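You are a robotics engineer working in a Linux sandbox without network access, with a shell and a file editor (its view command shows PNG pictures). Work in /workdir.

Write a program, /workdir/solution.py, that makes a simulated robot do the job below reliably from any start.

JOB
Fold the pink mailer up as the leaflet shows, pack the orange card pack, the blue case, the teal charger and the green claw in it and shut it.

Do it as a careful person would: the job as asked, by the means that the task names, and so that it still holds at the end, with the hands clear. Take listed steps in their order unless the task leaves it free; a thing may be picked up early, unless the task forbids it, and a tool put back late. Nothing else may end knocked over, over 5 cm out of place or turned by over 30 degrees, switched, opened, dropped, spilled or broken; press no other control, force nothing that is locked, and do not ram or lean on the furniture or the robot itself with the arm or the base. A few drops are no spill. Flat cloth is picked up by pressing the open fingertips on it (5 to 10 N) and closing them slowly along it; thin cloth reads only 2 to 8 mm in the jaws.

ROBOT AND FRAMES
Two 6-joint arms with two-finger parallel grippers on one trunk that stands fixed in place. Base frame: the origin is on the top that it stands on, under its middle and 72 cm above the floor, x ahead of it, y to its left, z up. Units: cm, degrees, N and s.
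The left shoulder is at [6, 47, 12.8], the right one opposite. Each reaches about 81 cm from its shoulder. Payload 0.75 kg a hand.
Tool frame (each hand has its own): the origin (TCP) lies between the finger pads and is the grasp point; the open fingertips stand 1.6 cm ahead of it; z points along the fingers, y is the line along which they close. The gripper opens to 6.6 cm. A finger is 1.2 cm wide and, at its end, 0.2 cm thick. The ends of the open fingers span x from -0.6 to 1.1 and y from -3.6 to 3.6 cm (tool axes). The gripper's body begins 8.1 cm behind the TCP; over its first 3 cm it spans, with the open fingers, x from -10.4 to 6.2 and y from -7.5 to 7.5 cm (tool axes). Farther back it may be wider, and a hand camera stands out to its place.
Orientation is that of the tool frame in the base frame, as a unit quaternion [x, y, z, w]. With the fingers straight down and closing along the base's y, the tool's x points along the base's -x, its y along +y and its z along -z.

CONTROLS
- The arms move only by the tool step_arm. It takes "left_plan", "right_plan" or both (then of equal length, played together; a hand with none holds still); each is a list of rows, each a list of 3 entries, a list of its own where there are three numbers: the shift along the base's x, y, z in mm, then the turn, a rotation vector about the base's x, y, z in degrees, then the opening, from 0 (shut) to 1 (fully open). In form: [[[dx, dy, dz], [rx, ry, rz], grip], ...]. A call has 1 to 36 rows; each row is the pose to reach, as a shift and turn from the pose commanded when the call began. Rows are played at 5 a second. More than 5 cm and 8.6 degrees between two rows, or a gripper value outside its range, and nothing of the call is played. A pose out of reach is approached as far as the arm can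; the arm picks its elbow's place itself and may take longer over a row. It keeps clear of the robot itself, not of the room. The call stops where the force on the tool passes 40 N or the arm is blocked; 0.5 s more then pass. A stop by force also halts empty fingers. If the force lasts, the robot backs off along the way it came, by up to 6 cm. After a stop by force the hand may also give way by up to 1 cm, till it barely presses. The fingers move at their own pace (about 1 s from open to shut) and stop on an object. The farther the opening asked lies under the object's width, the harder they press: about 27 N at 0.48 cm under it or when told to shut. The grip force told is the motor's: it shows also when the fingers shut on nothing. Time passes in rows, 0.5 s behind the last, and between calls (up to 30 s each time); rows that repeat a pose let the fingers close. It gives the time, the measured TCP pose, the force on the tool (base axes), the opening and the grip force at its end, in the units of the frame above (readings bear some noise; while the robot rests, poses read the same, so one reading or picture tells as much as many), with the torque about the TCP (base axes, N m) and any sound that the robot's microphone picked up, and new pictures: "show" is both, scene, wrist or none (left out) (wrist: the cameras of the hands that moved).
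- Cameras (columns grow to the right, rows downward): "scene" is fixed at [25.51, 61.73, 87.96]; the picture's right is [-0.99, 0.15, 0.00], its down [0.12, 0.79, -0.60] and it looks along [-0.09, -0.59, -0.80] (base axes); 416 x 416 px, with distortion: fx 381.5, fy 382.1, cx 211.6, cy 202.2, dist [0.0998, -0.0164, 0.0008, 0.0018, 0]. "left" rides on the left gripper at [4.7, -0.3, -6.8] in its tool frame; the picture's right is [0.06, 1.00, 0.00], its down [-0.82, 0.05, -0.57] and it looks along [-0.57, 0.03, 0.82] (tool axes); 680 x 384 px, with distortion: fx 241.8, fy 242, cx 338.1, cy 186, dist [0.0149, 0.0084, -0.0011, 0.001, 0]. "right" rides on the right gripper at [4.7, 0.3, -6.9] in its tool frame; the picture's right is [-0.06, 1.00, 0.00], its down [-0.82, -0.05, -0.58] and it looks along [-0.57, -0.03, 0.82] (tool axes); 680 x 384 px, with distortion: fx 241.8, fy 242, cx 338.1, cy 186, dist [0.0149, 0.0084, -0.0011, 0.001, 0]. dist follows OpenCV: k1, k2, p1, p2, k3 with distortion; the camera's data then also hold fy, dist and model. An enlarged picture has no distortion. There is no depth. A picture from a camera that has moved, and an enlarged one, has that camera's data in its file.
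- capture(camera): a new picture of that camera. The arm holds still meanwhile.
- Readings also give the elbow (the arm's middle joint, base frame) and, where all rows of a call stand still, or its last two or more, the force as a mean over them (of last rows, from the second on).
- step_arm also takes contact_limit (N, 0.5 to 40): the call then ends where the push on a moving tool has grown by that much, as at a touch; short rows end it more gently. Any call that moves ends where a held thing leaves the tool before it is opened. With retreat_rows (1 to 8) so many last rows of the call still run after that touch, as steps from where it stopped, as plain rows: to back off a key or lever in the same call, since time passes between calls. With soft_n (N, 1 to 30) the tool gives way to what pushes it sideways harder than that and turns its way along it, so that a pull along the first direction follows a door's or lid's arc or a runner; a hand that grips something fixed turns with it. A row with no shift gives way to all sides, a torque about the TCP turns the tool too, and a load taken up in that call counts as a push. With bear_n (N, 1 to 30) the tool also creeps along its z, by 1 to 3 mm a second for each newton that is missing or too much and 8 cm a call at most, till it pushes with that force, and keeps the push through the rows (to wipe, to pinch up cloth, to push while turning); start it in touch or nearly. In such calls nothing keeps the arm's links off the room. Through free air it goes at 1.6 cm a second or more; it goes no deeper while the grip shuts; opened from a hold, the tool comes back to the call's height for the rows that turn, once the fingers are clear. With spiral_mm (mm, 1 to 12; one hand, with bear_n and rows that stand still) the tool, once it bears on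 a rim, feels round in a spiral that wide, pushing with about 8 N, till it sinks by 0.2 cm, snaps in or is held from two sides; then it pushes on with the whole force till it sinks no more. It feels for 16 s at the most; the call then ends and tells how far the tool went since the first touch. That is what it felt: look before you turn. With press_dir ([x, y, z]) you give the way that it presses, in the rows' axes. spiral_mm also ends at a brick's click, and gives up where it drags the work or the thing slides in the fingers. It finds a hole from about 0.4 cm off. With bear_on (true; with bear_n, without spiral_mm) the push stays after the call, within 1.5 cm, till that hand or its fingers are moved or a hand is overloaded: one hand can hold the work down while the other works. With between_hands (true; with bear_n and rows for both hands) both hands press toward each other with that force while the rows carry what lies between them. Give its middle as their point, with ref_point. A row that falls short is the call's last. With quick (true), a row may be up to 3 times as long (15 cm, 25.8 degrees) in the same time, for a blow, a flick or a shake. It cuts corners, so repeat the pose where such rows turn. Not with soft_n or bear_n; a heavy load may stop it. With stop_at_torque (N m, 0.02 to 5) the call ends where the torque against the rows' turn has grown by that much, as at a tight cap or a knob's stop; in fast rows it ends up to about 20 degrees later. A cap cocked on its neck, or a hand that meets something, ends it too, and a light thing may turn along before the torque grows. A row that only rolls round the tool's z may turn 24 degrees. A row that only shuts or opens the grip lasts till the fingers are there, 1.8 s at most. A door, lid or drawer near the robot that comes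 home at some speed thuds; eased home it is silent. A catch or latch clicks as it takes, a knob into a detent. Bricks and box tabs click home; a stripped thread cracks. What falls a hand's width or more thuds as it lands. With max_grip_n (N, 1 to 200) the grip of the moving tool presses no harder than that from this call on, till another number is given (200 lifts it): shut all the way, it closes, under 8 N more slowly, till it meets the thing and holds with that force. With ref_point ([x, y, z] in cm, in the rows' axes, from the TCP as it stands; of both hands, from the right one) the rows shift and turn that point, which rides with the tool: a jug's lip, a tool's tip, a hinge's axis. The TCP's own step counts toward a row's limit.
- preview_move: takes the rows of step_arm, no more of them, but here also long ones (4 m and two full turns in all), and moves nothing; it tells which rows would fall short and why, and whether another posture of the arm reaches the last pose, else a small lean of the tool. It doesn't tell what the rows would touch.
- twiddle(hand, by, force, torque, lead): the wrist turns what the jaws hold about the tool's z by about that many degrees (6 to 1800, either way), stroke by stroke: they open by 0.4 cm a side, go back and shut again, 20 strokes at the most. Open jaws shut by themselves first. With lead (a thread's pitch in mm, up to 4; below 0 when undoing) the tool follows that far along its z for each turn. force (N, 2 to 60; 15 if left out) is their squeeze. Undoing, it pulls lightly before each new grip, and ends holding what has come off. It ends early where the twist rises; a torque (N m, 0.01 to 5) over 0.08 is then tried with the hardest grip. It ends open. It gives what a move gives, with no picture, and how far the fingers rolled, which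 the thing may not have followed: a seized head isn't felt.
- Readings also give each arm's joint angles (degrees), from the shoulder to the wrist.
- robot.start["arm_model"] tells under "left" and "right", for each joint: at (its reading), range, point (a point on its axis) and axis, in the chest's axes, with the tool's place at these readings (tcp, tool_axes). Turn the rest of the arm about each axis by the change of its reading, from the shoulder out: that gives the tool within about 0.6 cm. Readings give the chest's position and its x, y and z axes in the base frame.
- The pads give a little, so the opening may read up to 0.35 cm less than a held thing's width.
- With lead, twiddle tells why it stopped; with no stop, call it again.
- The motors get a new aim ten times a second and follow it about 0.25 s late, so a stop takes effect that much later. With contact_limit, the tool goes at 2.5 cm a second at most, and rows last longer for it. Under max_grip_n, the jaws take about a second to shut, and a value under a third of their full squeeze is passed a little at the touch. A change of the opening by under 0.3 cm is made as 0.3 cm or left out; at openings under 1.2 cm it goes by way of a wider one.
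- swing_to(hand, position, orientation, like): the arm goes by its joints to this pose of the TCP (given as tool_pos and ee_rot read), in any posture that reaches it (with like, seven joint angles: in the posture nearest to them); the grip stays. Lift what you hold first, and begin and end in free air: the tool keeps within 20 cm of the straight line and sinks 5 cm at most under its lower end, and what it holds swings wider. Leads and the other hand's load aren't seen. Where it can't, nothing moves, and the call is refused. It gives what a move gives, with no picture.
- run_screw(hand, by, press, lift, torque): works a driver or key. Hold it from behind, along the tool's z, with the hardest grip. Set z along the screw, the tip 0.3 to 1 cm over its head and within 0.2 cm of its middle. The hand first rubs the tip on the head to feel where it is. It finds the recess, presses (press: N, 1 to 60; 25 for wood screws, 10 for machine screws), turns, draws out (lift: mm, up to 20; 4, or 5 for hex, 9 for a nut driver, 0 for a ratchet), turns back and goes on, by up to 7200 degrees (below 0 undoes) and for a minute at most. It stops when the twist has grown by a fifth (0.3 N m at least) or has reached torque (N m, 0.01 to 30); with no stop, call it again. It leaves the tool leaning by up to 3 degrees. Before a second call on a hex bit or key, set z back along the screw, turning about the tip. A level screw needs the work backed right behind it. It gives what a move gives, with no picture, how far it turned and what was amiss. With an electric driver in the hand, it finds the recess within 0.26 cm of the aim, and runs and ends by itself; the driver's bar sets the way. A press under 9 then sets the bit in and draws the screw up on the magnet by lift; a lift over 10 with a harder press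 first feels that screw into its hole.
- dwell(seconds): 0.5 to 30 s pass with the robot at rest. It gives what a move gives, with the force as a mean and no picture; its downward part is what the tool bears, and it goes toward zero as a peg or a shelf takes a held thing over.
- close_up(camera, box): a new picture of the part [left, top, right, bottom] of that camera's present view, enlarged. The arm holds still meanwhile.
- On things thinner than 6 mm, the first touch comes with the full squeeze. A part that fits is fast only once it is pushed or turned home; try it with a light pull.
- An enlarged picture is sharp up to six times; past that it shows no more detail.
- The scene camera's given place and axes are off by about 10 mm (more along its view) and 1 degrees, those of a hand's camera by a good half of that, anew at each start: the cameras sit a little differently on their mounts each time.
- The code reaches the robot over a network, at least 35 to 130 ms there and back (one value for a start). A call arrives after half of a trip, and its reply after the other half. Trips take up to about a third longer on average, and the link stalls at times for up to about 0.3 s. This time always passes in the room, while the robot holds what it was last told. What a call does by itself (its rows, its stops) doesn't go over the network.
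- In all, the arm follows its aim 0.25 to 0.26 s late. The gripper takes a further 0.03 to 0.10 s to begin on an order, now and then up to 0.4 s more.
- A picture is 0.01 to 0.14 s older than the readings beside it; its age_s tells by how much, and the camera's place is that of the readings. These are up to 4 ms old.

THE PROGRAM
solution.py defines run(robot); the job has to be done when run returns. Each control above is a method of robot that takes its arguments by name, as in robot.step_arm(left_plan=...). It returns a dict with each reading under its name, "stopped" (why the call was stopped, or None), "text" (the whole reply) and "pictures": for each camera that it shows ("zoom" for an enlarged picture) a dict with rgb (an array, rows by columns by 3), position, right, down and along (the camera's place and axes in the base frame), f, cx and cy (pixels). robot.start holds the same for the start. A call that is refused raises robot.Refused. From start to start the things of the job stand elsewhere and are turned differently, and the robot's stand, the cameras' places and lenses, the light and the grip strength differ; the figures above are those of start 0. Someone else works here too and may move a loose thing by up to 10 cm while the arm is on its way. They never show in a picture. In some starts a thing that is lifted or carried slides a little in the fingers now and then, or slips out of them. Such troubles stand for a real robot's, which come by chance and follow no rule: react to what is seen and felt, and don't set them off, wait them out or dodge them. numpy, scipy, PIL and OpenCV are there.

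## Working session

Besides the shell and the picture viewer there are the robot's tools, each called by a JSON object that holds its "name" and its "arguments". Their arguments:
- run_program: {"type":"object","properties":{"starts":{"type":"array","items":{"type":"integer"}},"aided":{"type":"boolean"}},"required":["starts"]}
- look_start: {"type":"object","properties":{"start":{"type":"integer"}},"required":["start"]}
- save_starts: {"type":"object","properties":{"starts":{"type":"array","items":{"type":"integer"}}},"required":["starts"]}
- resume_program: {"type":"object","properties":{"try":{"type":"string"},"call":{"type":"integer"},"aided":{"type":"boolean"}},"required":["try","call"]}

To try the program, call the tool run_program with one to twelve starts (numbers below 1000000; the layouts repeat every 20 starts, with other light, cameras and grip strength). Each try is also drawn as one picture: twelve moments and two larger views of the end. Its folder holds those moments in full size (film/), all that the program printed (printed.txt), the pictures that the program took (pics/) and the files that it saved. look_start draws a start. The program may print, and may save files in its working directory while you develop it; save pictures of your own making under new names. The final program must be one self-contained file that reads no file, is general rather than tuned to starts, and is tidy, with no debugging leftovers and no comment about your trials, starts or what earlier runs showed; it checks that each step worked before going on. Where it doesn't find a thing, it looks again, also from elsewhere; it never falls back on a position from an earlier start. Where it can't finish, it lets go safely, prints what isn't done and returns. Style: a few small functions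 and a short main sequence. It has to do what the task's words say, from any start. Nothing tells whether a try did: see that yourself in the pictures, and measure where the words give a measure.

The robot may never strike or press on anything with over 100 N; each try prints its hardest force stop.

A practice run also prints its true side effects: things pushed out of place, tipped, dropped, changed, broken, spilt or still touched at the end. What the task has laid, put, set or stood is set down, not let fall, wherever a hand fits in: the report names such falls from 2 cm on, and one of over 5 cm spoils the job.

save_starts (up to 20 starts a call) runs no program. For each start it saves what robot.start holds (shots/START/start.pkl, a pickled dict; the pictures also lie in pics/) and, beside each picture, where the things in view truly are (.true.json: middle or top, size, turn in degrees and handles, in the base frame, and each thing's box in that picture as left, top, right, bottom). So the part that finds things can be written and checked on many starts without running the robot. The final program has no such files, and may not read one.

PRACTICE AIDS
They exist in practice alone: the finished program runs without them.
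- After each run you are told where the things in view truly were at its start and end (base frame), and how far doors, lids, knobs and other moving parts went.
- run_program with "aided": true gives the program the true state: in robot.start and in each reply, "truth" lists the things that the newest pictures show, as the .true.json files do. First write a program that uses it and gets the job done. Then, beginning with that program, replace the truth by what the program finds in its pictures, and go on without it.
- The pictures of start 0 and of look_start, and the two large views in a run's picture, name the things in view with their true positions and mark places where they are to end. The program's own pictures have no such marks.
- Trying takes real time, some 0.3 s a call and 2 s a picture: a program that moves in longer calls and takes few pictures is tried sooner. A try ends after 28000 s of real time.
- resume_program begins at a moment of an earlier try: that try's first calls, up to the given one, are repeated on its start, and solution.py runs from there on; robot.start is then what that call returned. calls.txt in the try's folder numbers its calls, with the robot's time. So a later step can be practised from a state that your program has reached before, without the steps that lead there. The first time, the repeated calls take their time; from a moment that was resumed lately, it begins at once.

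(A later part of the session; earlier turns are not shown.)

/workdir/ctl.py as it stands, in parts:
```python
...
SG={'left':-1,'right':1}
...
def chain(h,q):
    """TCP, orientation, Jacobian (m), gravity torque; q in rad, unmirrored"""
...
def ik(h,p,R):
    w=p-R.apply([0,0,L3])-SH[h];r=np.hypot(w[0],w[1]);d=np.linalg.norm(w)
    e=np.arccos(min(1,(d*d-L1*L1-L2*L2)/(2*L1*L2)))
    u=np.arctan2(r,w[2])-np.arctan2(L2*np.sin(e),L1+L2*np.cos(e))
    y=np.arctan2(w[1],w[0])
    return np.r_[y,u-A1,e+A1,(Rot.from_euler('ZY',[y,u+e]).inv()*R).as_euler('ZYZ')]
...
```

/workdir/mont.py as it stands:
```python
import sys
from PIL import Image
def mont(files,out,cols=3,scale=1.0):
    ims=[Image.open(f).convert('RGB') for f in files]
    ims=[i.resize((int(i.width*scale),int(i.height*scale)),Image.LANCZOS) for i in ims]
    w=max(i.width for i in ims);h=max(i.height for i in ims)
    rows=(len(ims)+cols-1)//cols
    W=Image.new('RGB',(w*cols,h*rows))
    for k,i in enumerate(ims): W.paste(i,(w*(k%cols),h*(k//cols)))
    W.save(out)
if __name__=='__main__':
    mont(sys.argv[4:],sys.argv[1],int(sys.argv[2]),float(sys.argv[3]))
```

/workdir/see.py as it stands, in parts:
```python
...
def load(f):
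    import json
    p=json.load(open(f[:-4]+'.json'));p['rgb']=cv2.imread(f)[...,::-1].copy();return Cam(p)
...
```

View /workdir/v/a.png

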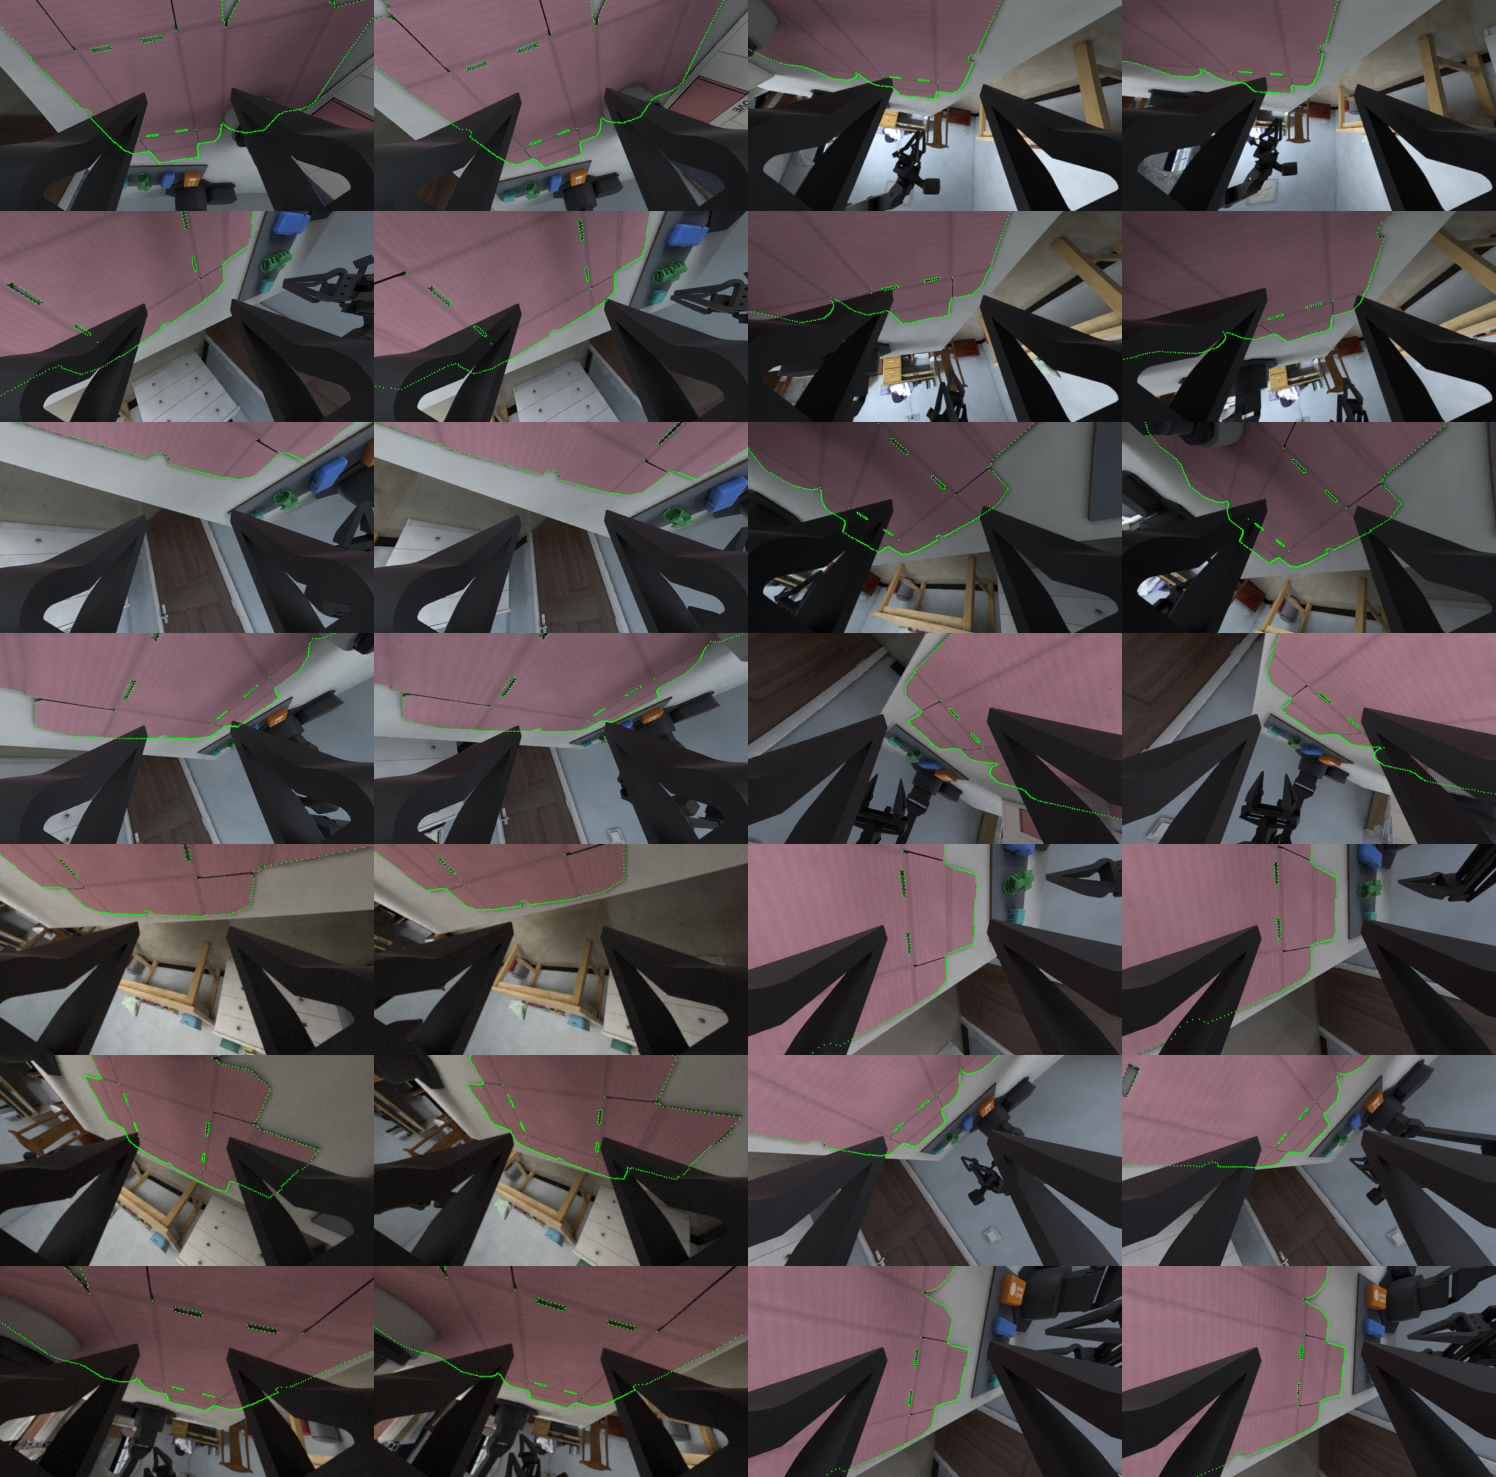

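```bash
cd /workdir && cat > an2.py <<'E'
import pickle,numpy as np
from see import *
from ctl import chain,ik,SG
from scipy.optimize import least_squares
np.set_printoptions(precision=2,suppress=True,linewidth=200)
O=pickle.load(open('an1.pkl','rb'))
D={}
for d,h,pos,R,x,sd,_ in O:
    L=[r for r in pickle.load(open(d+'/log.pkl','rb')) if 'left_tool_pos' in r]
    st=d.split('start')[1]
    def mount(r):
        Rt=Rot.from_quat(r[h+'_ee_rot']);return Rt.inv().apply(pos-r[h+'_tool_pos']),Rt.inv()*Rot.from_matrix(R)
    A=pickle.load(open(d+'/log.pkl','rb'));C=[A[i-1] for i in range(1,len(A)) if 'left_tool_pos' not in A[i]]
    r=C[len(D.get((d,'left'),[]))+len(D.get((d,'right'),[]))]
    p,Rt=np.array(r[h+'_tool_pos']),Rot.from_quat(r[h+'_ee_rot'])
    qr=np.radians(np.delete(r[h+'_joint angles'],2))*[SG[h],1,1,SG[h],1,SG[h]]
    D.setdefault((d,h),[]).append(dict(p=p,R=Rt,q=ik(h,p,Rt),qr=qr,m=mount(r),cp=pos+x[:3],cR=Rot.from_rotvec(x[3:],degrees=True)*Rot.from_matrix(R),x=x))
pickle.dump(D,open('an2.pkl','wb'))
for (d,h),S in D.items():
    print(d,h)
    for s in S:
        dR=Rot.from_rotvec(s['x'][3:],degrees=True)
        tcp=s['cp']-(dR*s['R']).apply(s['m'][0])
        print(np.degrees(s['q']).round(),'tcp err',tcp-s['p'],'in tool',s['R'].inv().apply(tcp-s['p']),'rot in tool',s['R'].inv().apply(s['x'][3:]))
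    def res(x,mode):
        o=[]
        for s in S:
            g=chain(h,s['q'])[3]
            p,R,_,_=chain(h,s['q']+np.radians(x[:6])+(np.radians(x[12:18])*g if mode else 0))
            p=p+R.apply(x[6:9]);R=R*Rot.from_rotvec(x[9:12],degrees=True)
            o+=[*(p+R.apply(s['m'][0])-s['cp']),*((R*s['m'][1]*s['cR'].inv()).as_rotvec(degrees=True)*.3)]
        return np.r_[o,x*.02]
    for mode in(0,1):
        r=least_squares(res,np.zeros(18),args=(mode,));f=r.fun[:-18].reshape(-1,6)
        print(' fit',r.x,'rms',np.sqrt((f[:,:3]**2).mean()).round(3),(np.sqrt((f[:,3:]**2).mean())/.3).round(3))
E
python3 an2.py
```

```text
runs/010_start10 right
[ 73.   1. 109.   5.  64. -30.] tcp err [ 0.45 -1.8   0.29] in tool [ 1.8  -0.1  -0.51] rot in tool [-2.59  0.74  0.37]
[ 65.   5. 106.  13.  69. -34.] tcp err [ 0.32 -1.69  0.5 ] in tool [ 1.64 -0.08 -0.71] rot in tool [-2.58  0.45  0.01]
[ 75.   5. 106.   2.  35.  71.] tcp err [-0.73 -1.01 -0.13] in tool [ 0.75 -0.86 -0.52] rot in tool [0.78 1.54 1.04]
[ 74.   5. 106.   5.  41.  68.] tcp err [-0.81 -0.97  0.05] in tool [ 0.84 -0.78 -0.54] rot in tool [0.62 1.7  0.89]
[61. 18. 96. 10. 32.  8.] tcp err [-0.36 -1.57 -0.55] in tool [ 1.41 -0.84 -0.46] rot in tool [-1.05  1.47  0.8 ]
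[63. 18. 95. -1. 38. 18.] tcp err [-0.41 -1.57 -0.39] in tool [ 1.4  -0.81 -0.42] rot in tool [-0.95  1.86  0.99]
[ 56.  -2. 128.  42.  29. -33.] tcp err [-0.34 -1.31 -0.19] in tool [ 1.16 -0.37 -0.62] rot in tool [-1.96  0.68  1.02]
[ 58.  -3. 135.  62.  18. -58.] tcp err [-0.17 -1.15 -0.27] in tool [ 0.98 -0.39 -0.57] rot in tool [-2.04  0.25  1.17]
 fit [-1.24 -0.09 -0.16  1.88  1.83 -0.8   1.2  -0.21 -0.32 -0.63  0.34 -0.8   0.    0.    0.    0.    0.    0.  ] rms 0.069 0.163
 fit [-1.23 -0.31 -0.81  2.02  1.93 -0.81  1.19 -0.22 -0.32 -0.58  0.34 -0.81 -0.    0.03  0.17  1.12 -0.53  0.  ] rms 0.058 0.176
runs/010_start10 left
[-53.  -2. 125. -45.  28.  55.] tcp err [-0.91  0.35 -0.35] in tool [ 0.71 -0.75 -0.03] rot in tool [-0.35  1.33  2.78]
[-53.  -3. 125. -37.  22.  47.] tcp err [-0.9   0.24 -0.27] in tool [ 0.59 -0.76 -0.12] rot in tool [-0.17  1.15  3.1 ]
[-72.  19.  91.   5.  43.   8.] tcp err [-0.51  0.07 -0.13] in tool [ 0.17 -0.51 -0.02] rot in tool [-1.16  0.42  2.64]
[-73.  15. 103.  11.  34.   8.] tcp err [-0.48  0.   -0.07] in tool [ 0.02 -0.49 -0.06] rot in tool [-0.71  0.36  2.65]
[-66.  -7. 119. -10.  51. -27.] tcp err [-0.42 -0.1  -0.09] in tool [ 0.31 -0.29  0.12] rot in tool [-1.67 -0.87  2.48]
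[-62.  -6. 116. -22.  58. -15.] tcp err [-0.31  0.09 -0.25] in tool [ 0.32 -0.01  0.25] rot in tool [-2.24 -0.57  2.14]
 fit [-0.82 -0.29  0.32  3.24 -0.49 -0.26  0.3  -0.56  0.05  0.47  0.51 -0.26  0.    0.    0.    0.    0.    0.  ] rms 0.081 0.194
 fit [-0.85 -0.53  0.55  3.21 -0.61 -0.28  0.31 -0.54  0.09  0.45  0.55 -0.28 -0.    0.03 -0.05  0.43  0.47  0.  ] rms 0.083 0.174
runs/010_start35 right
[  49.   15.   98.   27.   42. -107.] tcp err [ 0.04  0.47 -0.08] in tool [-0.2  -0.29  0.33] rot in tool [ 1.08 -0.51  5.08]
[  49.   15.  105.   44.   37. -116.] tcp err [ 0.29  0.5  -0.02] in tool [-0.07 -0.46  0.34] rot in tool [ 1.11 -0.38  5.11]
[55. 26. 89. 48. 52. 22.] tcp err [ 0.39  0.29 -0.36] in tool [-0.5  -0.01  0.33] rot in tool [-1.6  -0.61  4.94]
[48. 26. 90. 56. 59.  8.] tcp err [ 0.38  0.39 -0.27] in tool [-0.53  0.05  0.3 ] rot in tool [-1.56 -0.92  4.84]
[ 46.  -6. 126.  60.  47. -53.] tcp err [ 0.36  0.5  -0.09] in tool [-0.47 -0.21  0.36] rot in tool [ 0.39 -1.75  5.  ]
[ 52.  -8. 128.  55.  40. -36.] tcp err [ 0.42  0.5  -0.21] in tool [-0.48 -0.22  0.45] rot in tool [ 0.02 -1.63  5.09]
[ 60.  14. 101.  47.  52.  14.] tcp err [ 0.32  0.37 -0.37] in tool [-0.48 -0.04  0.38] rot in tool [-1.47 -0.74  4.93]
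[ 51.  14. 100.  51.  66.  10.] tcp err [ 0.23  0.43 -0.34] in tool [-0.46  0.06  0.37] rot in tool [-1.76 -0.72  4.59]
 fit [-0.47 -0.64  0.85  1.59 -0.9   1.73 -0.3  -0.15  0.69 -0.04 -0.07  1.73  0.    0.    0.    0.    0.    0.  ] rms 0.056 0.088
 fit [-0.56 -1.3   2.04  1.46 -0.82  1.73 -0.31 -0.16  0.81 -0.02 -0.02  1.73 -0.    0.07 -0.26 -0.26  0.17  0.  ] rms 0.047 0.08
runs/010_start35 left
[-53.   8. 109.  -9.  34. -31.] tcp err [-0.97 -1.01 -0.08] in tool [ 0.73 -1.15  0.31] rot in tool [-1.69 -2.69  8.15]
[-50.   8. 105. -13.  40. -20.] tcp err [-0.68 -0.76 -0.27] in tool [ 0.48 -0.83  0.45] rot in tool [-2.68 -2.36  7.76]
[-72. -13. 132.  -7.  27. -67.] tcp err [-1.1  -1.06  0.01] in tool [ 1.13 -0.92  0.44] rot in tool [ 0.89 -1.73  8.39]
[-74. -10. 125.   2.  32. -68.] tcp err [-1.03 -1.1   0.06] in tool [ 0.92 -1.14  0.36] rot in tool [ 0.99 -2.26  8.17]
[-53.  14. 109. -40.  50.  58.] tcp err [-0.34  0.02 -1.13] in tool [ 0.59 -0.    1.03] rot in tool [-4.11  4.39  6.61]
[-53.  14. 107. -38.  49.  52.] tcp err [-0.36 -0.05 -1.1 ] in tool [ 0.52 -0.03  1.03] rot in tool [-4.43  3.86  6.68]
 fit [-3.32 -0.21 -0.71  7.39 -1.53 -0.55  0.62  0.41  0.56 -0.74  0.51 -0.55  0.    0.    0.    0.    0.    0.  ] rms 0.08 0.184
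 fit [-3.26  0.6  -3.24  8.16 -2.07 -0.73  0.68  0.17  0.41 -0.29  0.7  -0.73  0.   -0.09  0.59 -1.77  0.81  0.  ] rms 0.048 0.106
```

```bash
cd /workdir
python3 - <<'E'
import pickle,json,numpy as np
s=pickle.load(open('/workdir/shots/10/start.pkl','rb'))
print(s.keys()); print({k:(v if k!='rgb' else v.shape) for k,v in s['pictures']['scene'].items()})
print(s['arm_model']['right'])
names=set()
for i in range(20):
    s=pickle.load(open(f'/workdir/shots/{i}/start.pkl','rb'))
    T={t['name']:t for c in('scene','left','right') for t in json.load(open(f'/workdir/shots/{i}/pics/000_{c}.true.json'))['things']}
    names|=set(T)
    b=T.get('small work board',{});m=T['pink mailer']
    print(i,b.get('centre'),b.get('yaw'),m['centre'][:2],m['yaw'],np.round(s['pictures']['scene']['position']),np.round(s['left_tool_pos']),np.round(s['right_tool_pos']),s['chest position'])
print([n for n in names if 'mailer' not in n])
E
```

```text
dict_keys(['stopped', 'text', 'clock', 'left_tool_pos', 'left_ee_rot', 'left_wrist_force', 'left_ft_torque', 'left_finger_gap', 'left_grasp_force', 'left_joint angles', 'left_elbow', 'right_tool_pos', 'right_ee_rot', 'right_wrist_force', 'right_ft_torque', 'right_finger_gap', 'right_grasp_force', 'right_joint angles', 'right_elbow', 'chest position', 'chest axes', 'pictures', 'arm_model'])
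{'position': array([64.01, 33.34, 91.43]), 'right': array([-0.5116,  0.8592,  0.    ]), 'down': array([ 0.7061,  0.4205, -0.5698]), 'along': array([-0.4896, -0.2915, -0.8218]), 'f': 446.1, 'cx': 211.6, 'cy': 202.2, 'fy': 446.7, 'dist': array([ 0.0998, -0.0164,  0.0008,  0.0018,  0.    ]), 'model': 'radial', 'age_s': 0.09, 'rgb': (416, 416, 3)}
{'at': [-0.07, -3.92, 0.0, 99.06, -0.16, 85.49, -0.16], 'range': [[-175.0, 175.0], [-104.0, 70.0], [0.0, 0.0], [2.0, 178.0], [-175.0, 175.0], [-105.0, 126.0], [-175.0, 175.0]], 'point': [[6.0, -47.0, -4.8], [6.0, -47.0, 0.0], [6.0, -47.0, 0.0], [9.89, -47.0, 30.34], [29.81, -47.03, 28.55], [39.77, -47.04, 27.65], [39.65, -47.07, 17.18]], 'axis': [[0.0, 0.0, 1.0], [0.0011, 1.0, 0.0], [0.0, 0.0, 0.0], [0.0011, 1.0, 0.0], [0.996, -0.0011, -0.0896], [0.0009, 1.0, -0.0027], [-0.011, -0.0027, -0.9999]], 'slides': [False, False, False, False, False, False, False], 'tcp': [39.56, -47.09, 7.68], 'tool_axes': [[-0.9999, -0.0011, 0.0102], [-0.0012, 1.0, -0.0027], [-0.0102, -0.0027, -0.9999]]}
0 [19.0, 32.5, 0.3] 90.0 [19.2, -2.0] 53.0 [26. 62. 88.] [34. 38. 30.] [ 40. -47.  20.] [0.01, 0.01, 12.79]
1 [43.5, 9.5, 0.3] 45.0 [21.5, -15.3] 46.0 [ 96.   1. 120.] [34. 11. 21.] [ 27. -11.  21.] [-0.0, 0.01, 12.78]
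2 [14.0, 27.5, 0.3] 90.0 [18.8, -7.7] 117.0 [73. 46. 66.] [28. 37. 29.] [ 40. -47.  21.] [0.01, 0.0, 12.79]
3 [14.0, 27.5, 0.3] 90.0 [18.5, -7.8] 113.0 [75. 38. 74.] [37. 39. 26.] [ 40. -47.  20.] [0.0, 0.02, 12.8]
4 [40.0, 6.0, 0.3] 45.0 [17.2, -26.0] 48.0 [ 48. -20. 137.] [35.  5. 21.] [ 35. -23.  21.] [-0.02, 0.0, 12.8]
5 [40.2, 5.1, 0.3] 43.0 [17.8, -19.4] 64.0 [73. -2. 87.] [34. 10. 21.] [ 38. -25.  21.] [-0.01, 0.0, 12.8]
6 [43.5, 9.5, 0.3] 45.0 [20.0, -19.4] 7.0 [ 87. -17.  72.] [34.  9. 24.] [ 27. -11.  21.] [0.01, -0.01, 12.8]
7 [43.6, 8.6, 0.3] 48.0 [23.7, -21.4] 74.0 [ -21. -124.  123.] [34.  9. 21.] [ 30. -18.  24.] [0.0, 0.0, 12.79]
8 [19.0, 32.5, 0.3] 90.0 [22.7, -2.4] 111.0 [ 87. -63. 110.] [29. 39. 26.] [ 40. -47.  20.] [0.0, 0.01, 12.81]
9 [40.0, 6.0, 0.3] 45.0 [14.2, -24.0] 58.0 [ 47. -19. 136.] [35.  2. 20.] [ 30. -19.  30.] [-0.01, -0.02, 12.79]
10 [19.0, 32.5, 0.3] 90.0 [20.0, -2.3] 107.0 [64. 33. 91.] [30. 43. 27.] [ 40. -47.  20.] [-0.01, 0.01, 12.81]
11 [44.4, 8.4, 0.3] 45.0 [22.4, -18.0] 71.0 [69. 22. 86.] [34. 10. 21.] [ 30. -19.  27.] [0.0, -0.0, 12.8]
12 [19.0, 32.1, 0.3] 92.0 [27.8, -3.7] 85.0 [ 48. -53.  94.] [31. 37. 25.] [ 40. -47.  20.] [0.0, 0.01, 12.81]
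13 [43.5, 9.5, 0.3] 45.0 [24.0, -19.3] 50.0 [80. 18. 83.] [33. 13. 21.] [ 27. -11.  21.] [-0.03, -0.0, 12.81]
14 [40.0, 6.0, 0.3] 45.0 [13.9, -18.8] 49.0 [-10. -55.  86.] [35.  7. 21.] [ 31. -17.  26.] [-0.0, -0.0, 12.79]
15 [19.0, 32.5, 0.3] 90.0 [24.5, -4.6] 83.0 [ 50. -63.  80.] [27. 38. 32.] [ 40. -47.  20.] [-0.0, -0.0, 12.8]
16 [40.0, 6.0, 0.3] 45.0 [15.1, -21.4] 37.0 [92. -4. 63.] [34.  8. 21.] [ 39. -24.  21.] [0.0, -0.01, 12.82]
17 [43.4, 9.4, 0.3] 44.0 [18.6, -19.9] 31.0 [ 96. -20.  61.] [33. 13. 23.] [ 30. -19.  26.] [0.0, -0.0, 12.81]
18 [41.5, 11.6, 0.3] 55.0 [24.3, -20.1] 20.0 [ 37.  -7. 103.] [34.  9. 24.] [ 32. -15.  21.] [-0.02, 0.01, 12.82]
19 [21.0, 13.9, 0.3] 46.0 [12.6, -27.7] 59.0 [ 99. -20.  31.] [34.  8. 21.] [ 40. -32.  26.] [-0.0, -0.01, 12.81]
['tote bag', 'blue case', 'small work board', 'green claw', 'teal charger', 'orange card pack']
```

```bash
cd /workdir && cat runs/014_start10/calls.txt | head -20; cat runs/014_start10/pics/014_zoom.json; cat runs/014_start10/pics/000_scene.json; python3 mont.py v/a.png 4 0.5 shots/{5,4,7,19,0,11}/pics/000_{left,right}.png; df -h /workdir | tail -1
```

```text
1 2.3 s swing_to
2 4.0 s swing_to
3 5.5 s step_arm
4 7.6 s step_arm
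5 9.2 s step_arm
6 10.5 s step_arm
7 11.9 s step_arm
8 13.2 s step_arm
9 15.2 s step_arm
10 17.1 s step_arm
11 17.1 s close_up
12 18.9 s step_arm
13 20.4 s step_arm
14 22.5 s step_arm
15 24.1 s step_arm
16 26.4 s step_arm
17 26.5 s close_up
18 28.1 s step_arm
19 30.6 s step_arm
20 32.4 s step_arm
{"position": [64.01, 33.34, 91.43], "right": [-0.5116, 0.8592, 0.0], "down": [0.7061, 0.4205, -0.5698], "along": [-0.4896, -0.2915, -0.8218], "f": 1478.3, "cx": 538.3, "cy": 202.1, "age_s": 0.093}{"position": [64.01, 33.34, 91.43], "right": [-0.5116, 0.8592, 0.0], "down": [0.7061, 0.4205, -0.5698], "along": [-0.4896, -0.2915, -0.8218], "f": 446.1, "cx": 211.6, "cy": 202.2, "fy": 446.7, "dist": [0.0998, -0.0164, 0.0008, 0.0018, 0], "model": "radial", "age_s": 0.09}/dev/vda        252G  1.5G   80G   2% /
```

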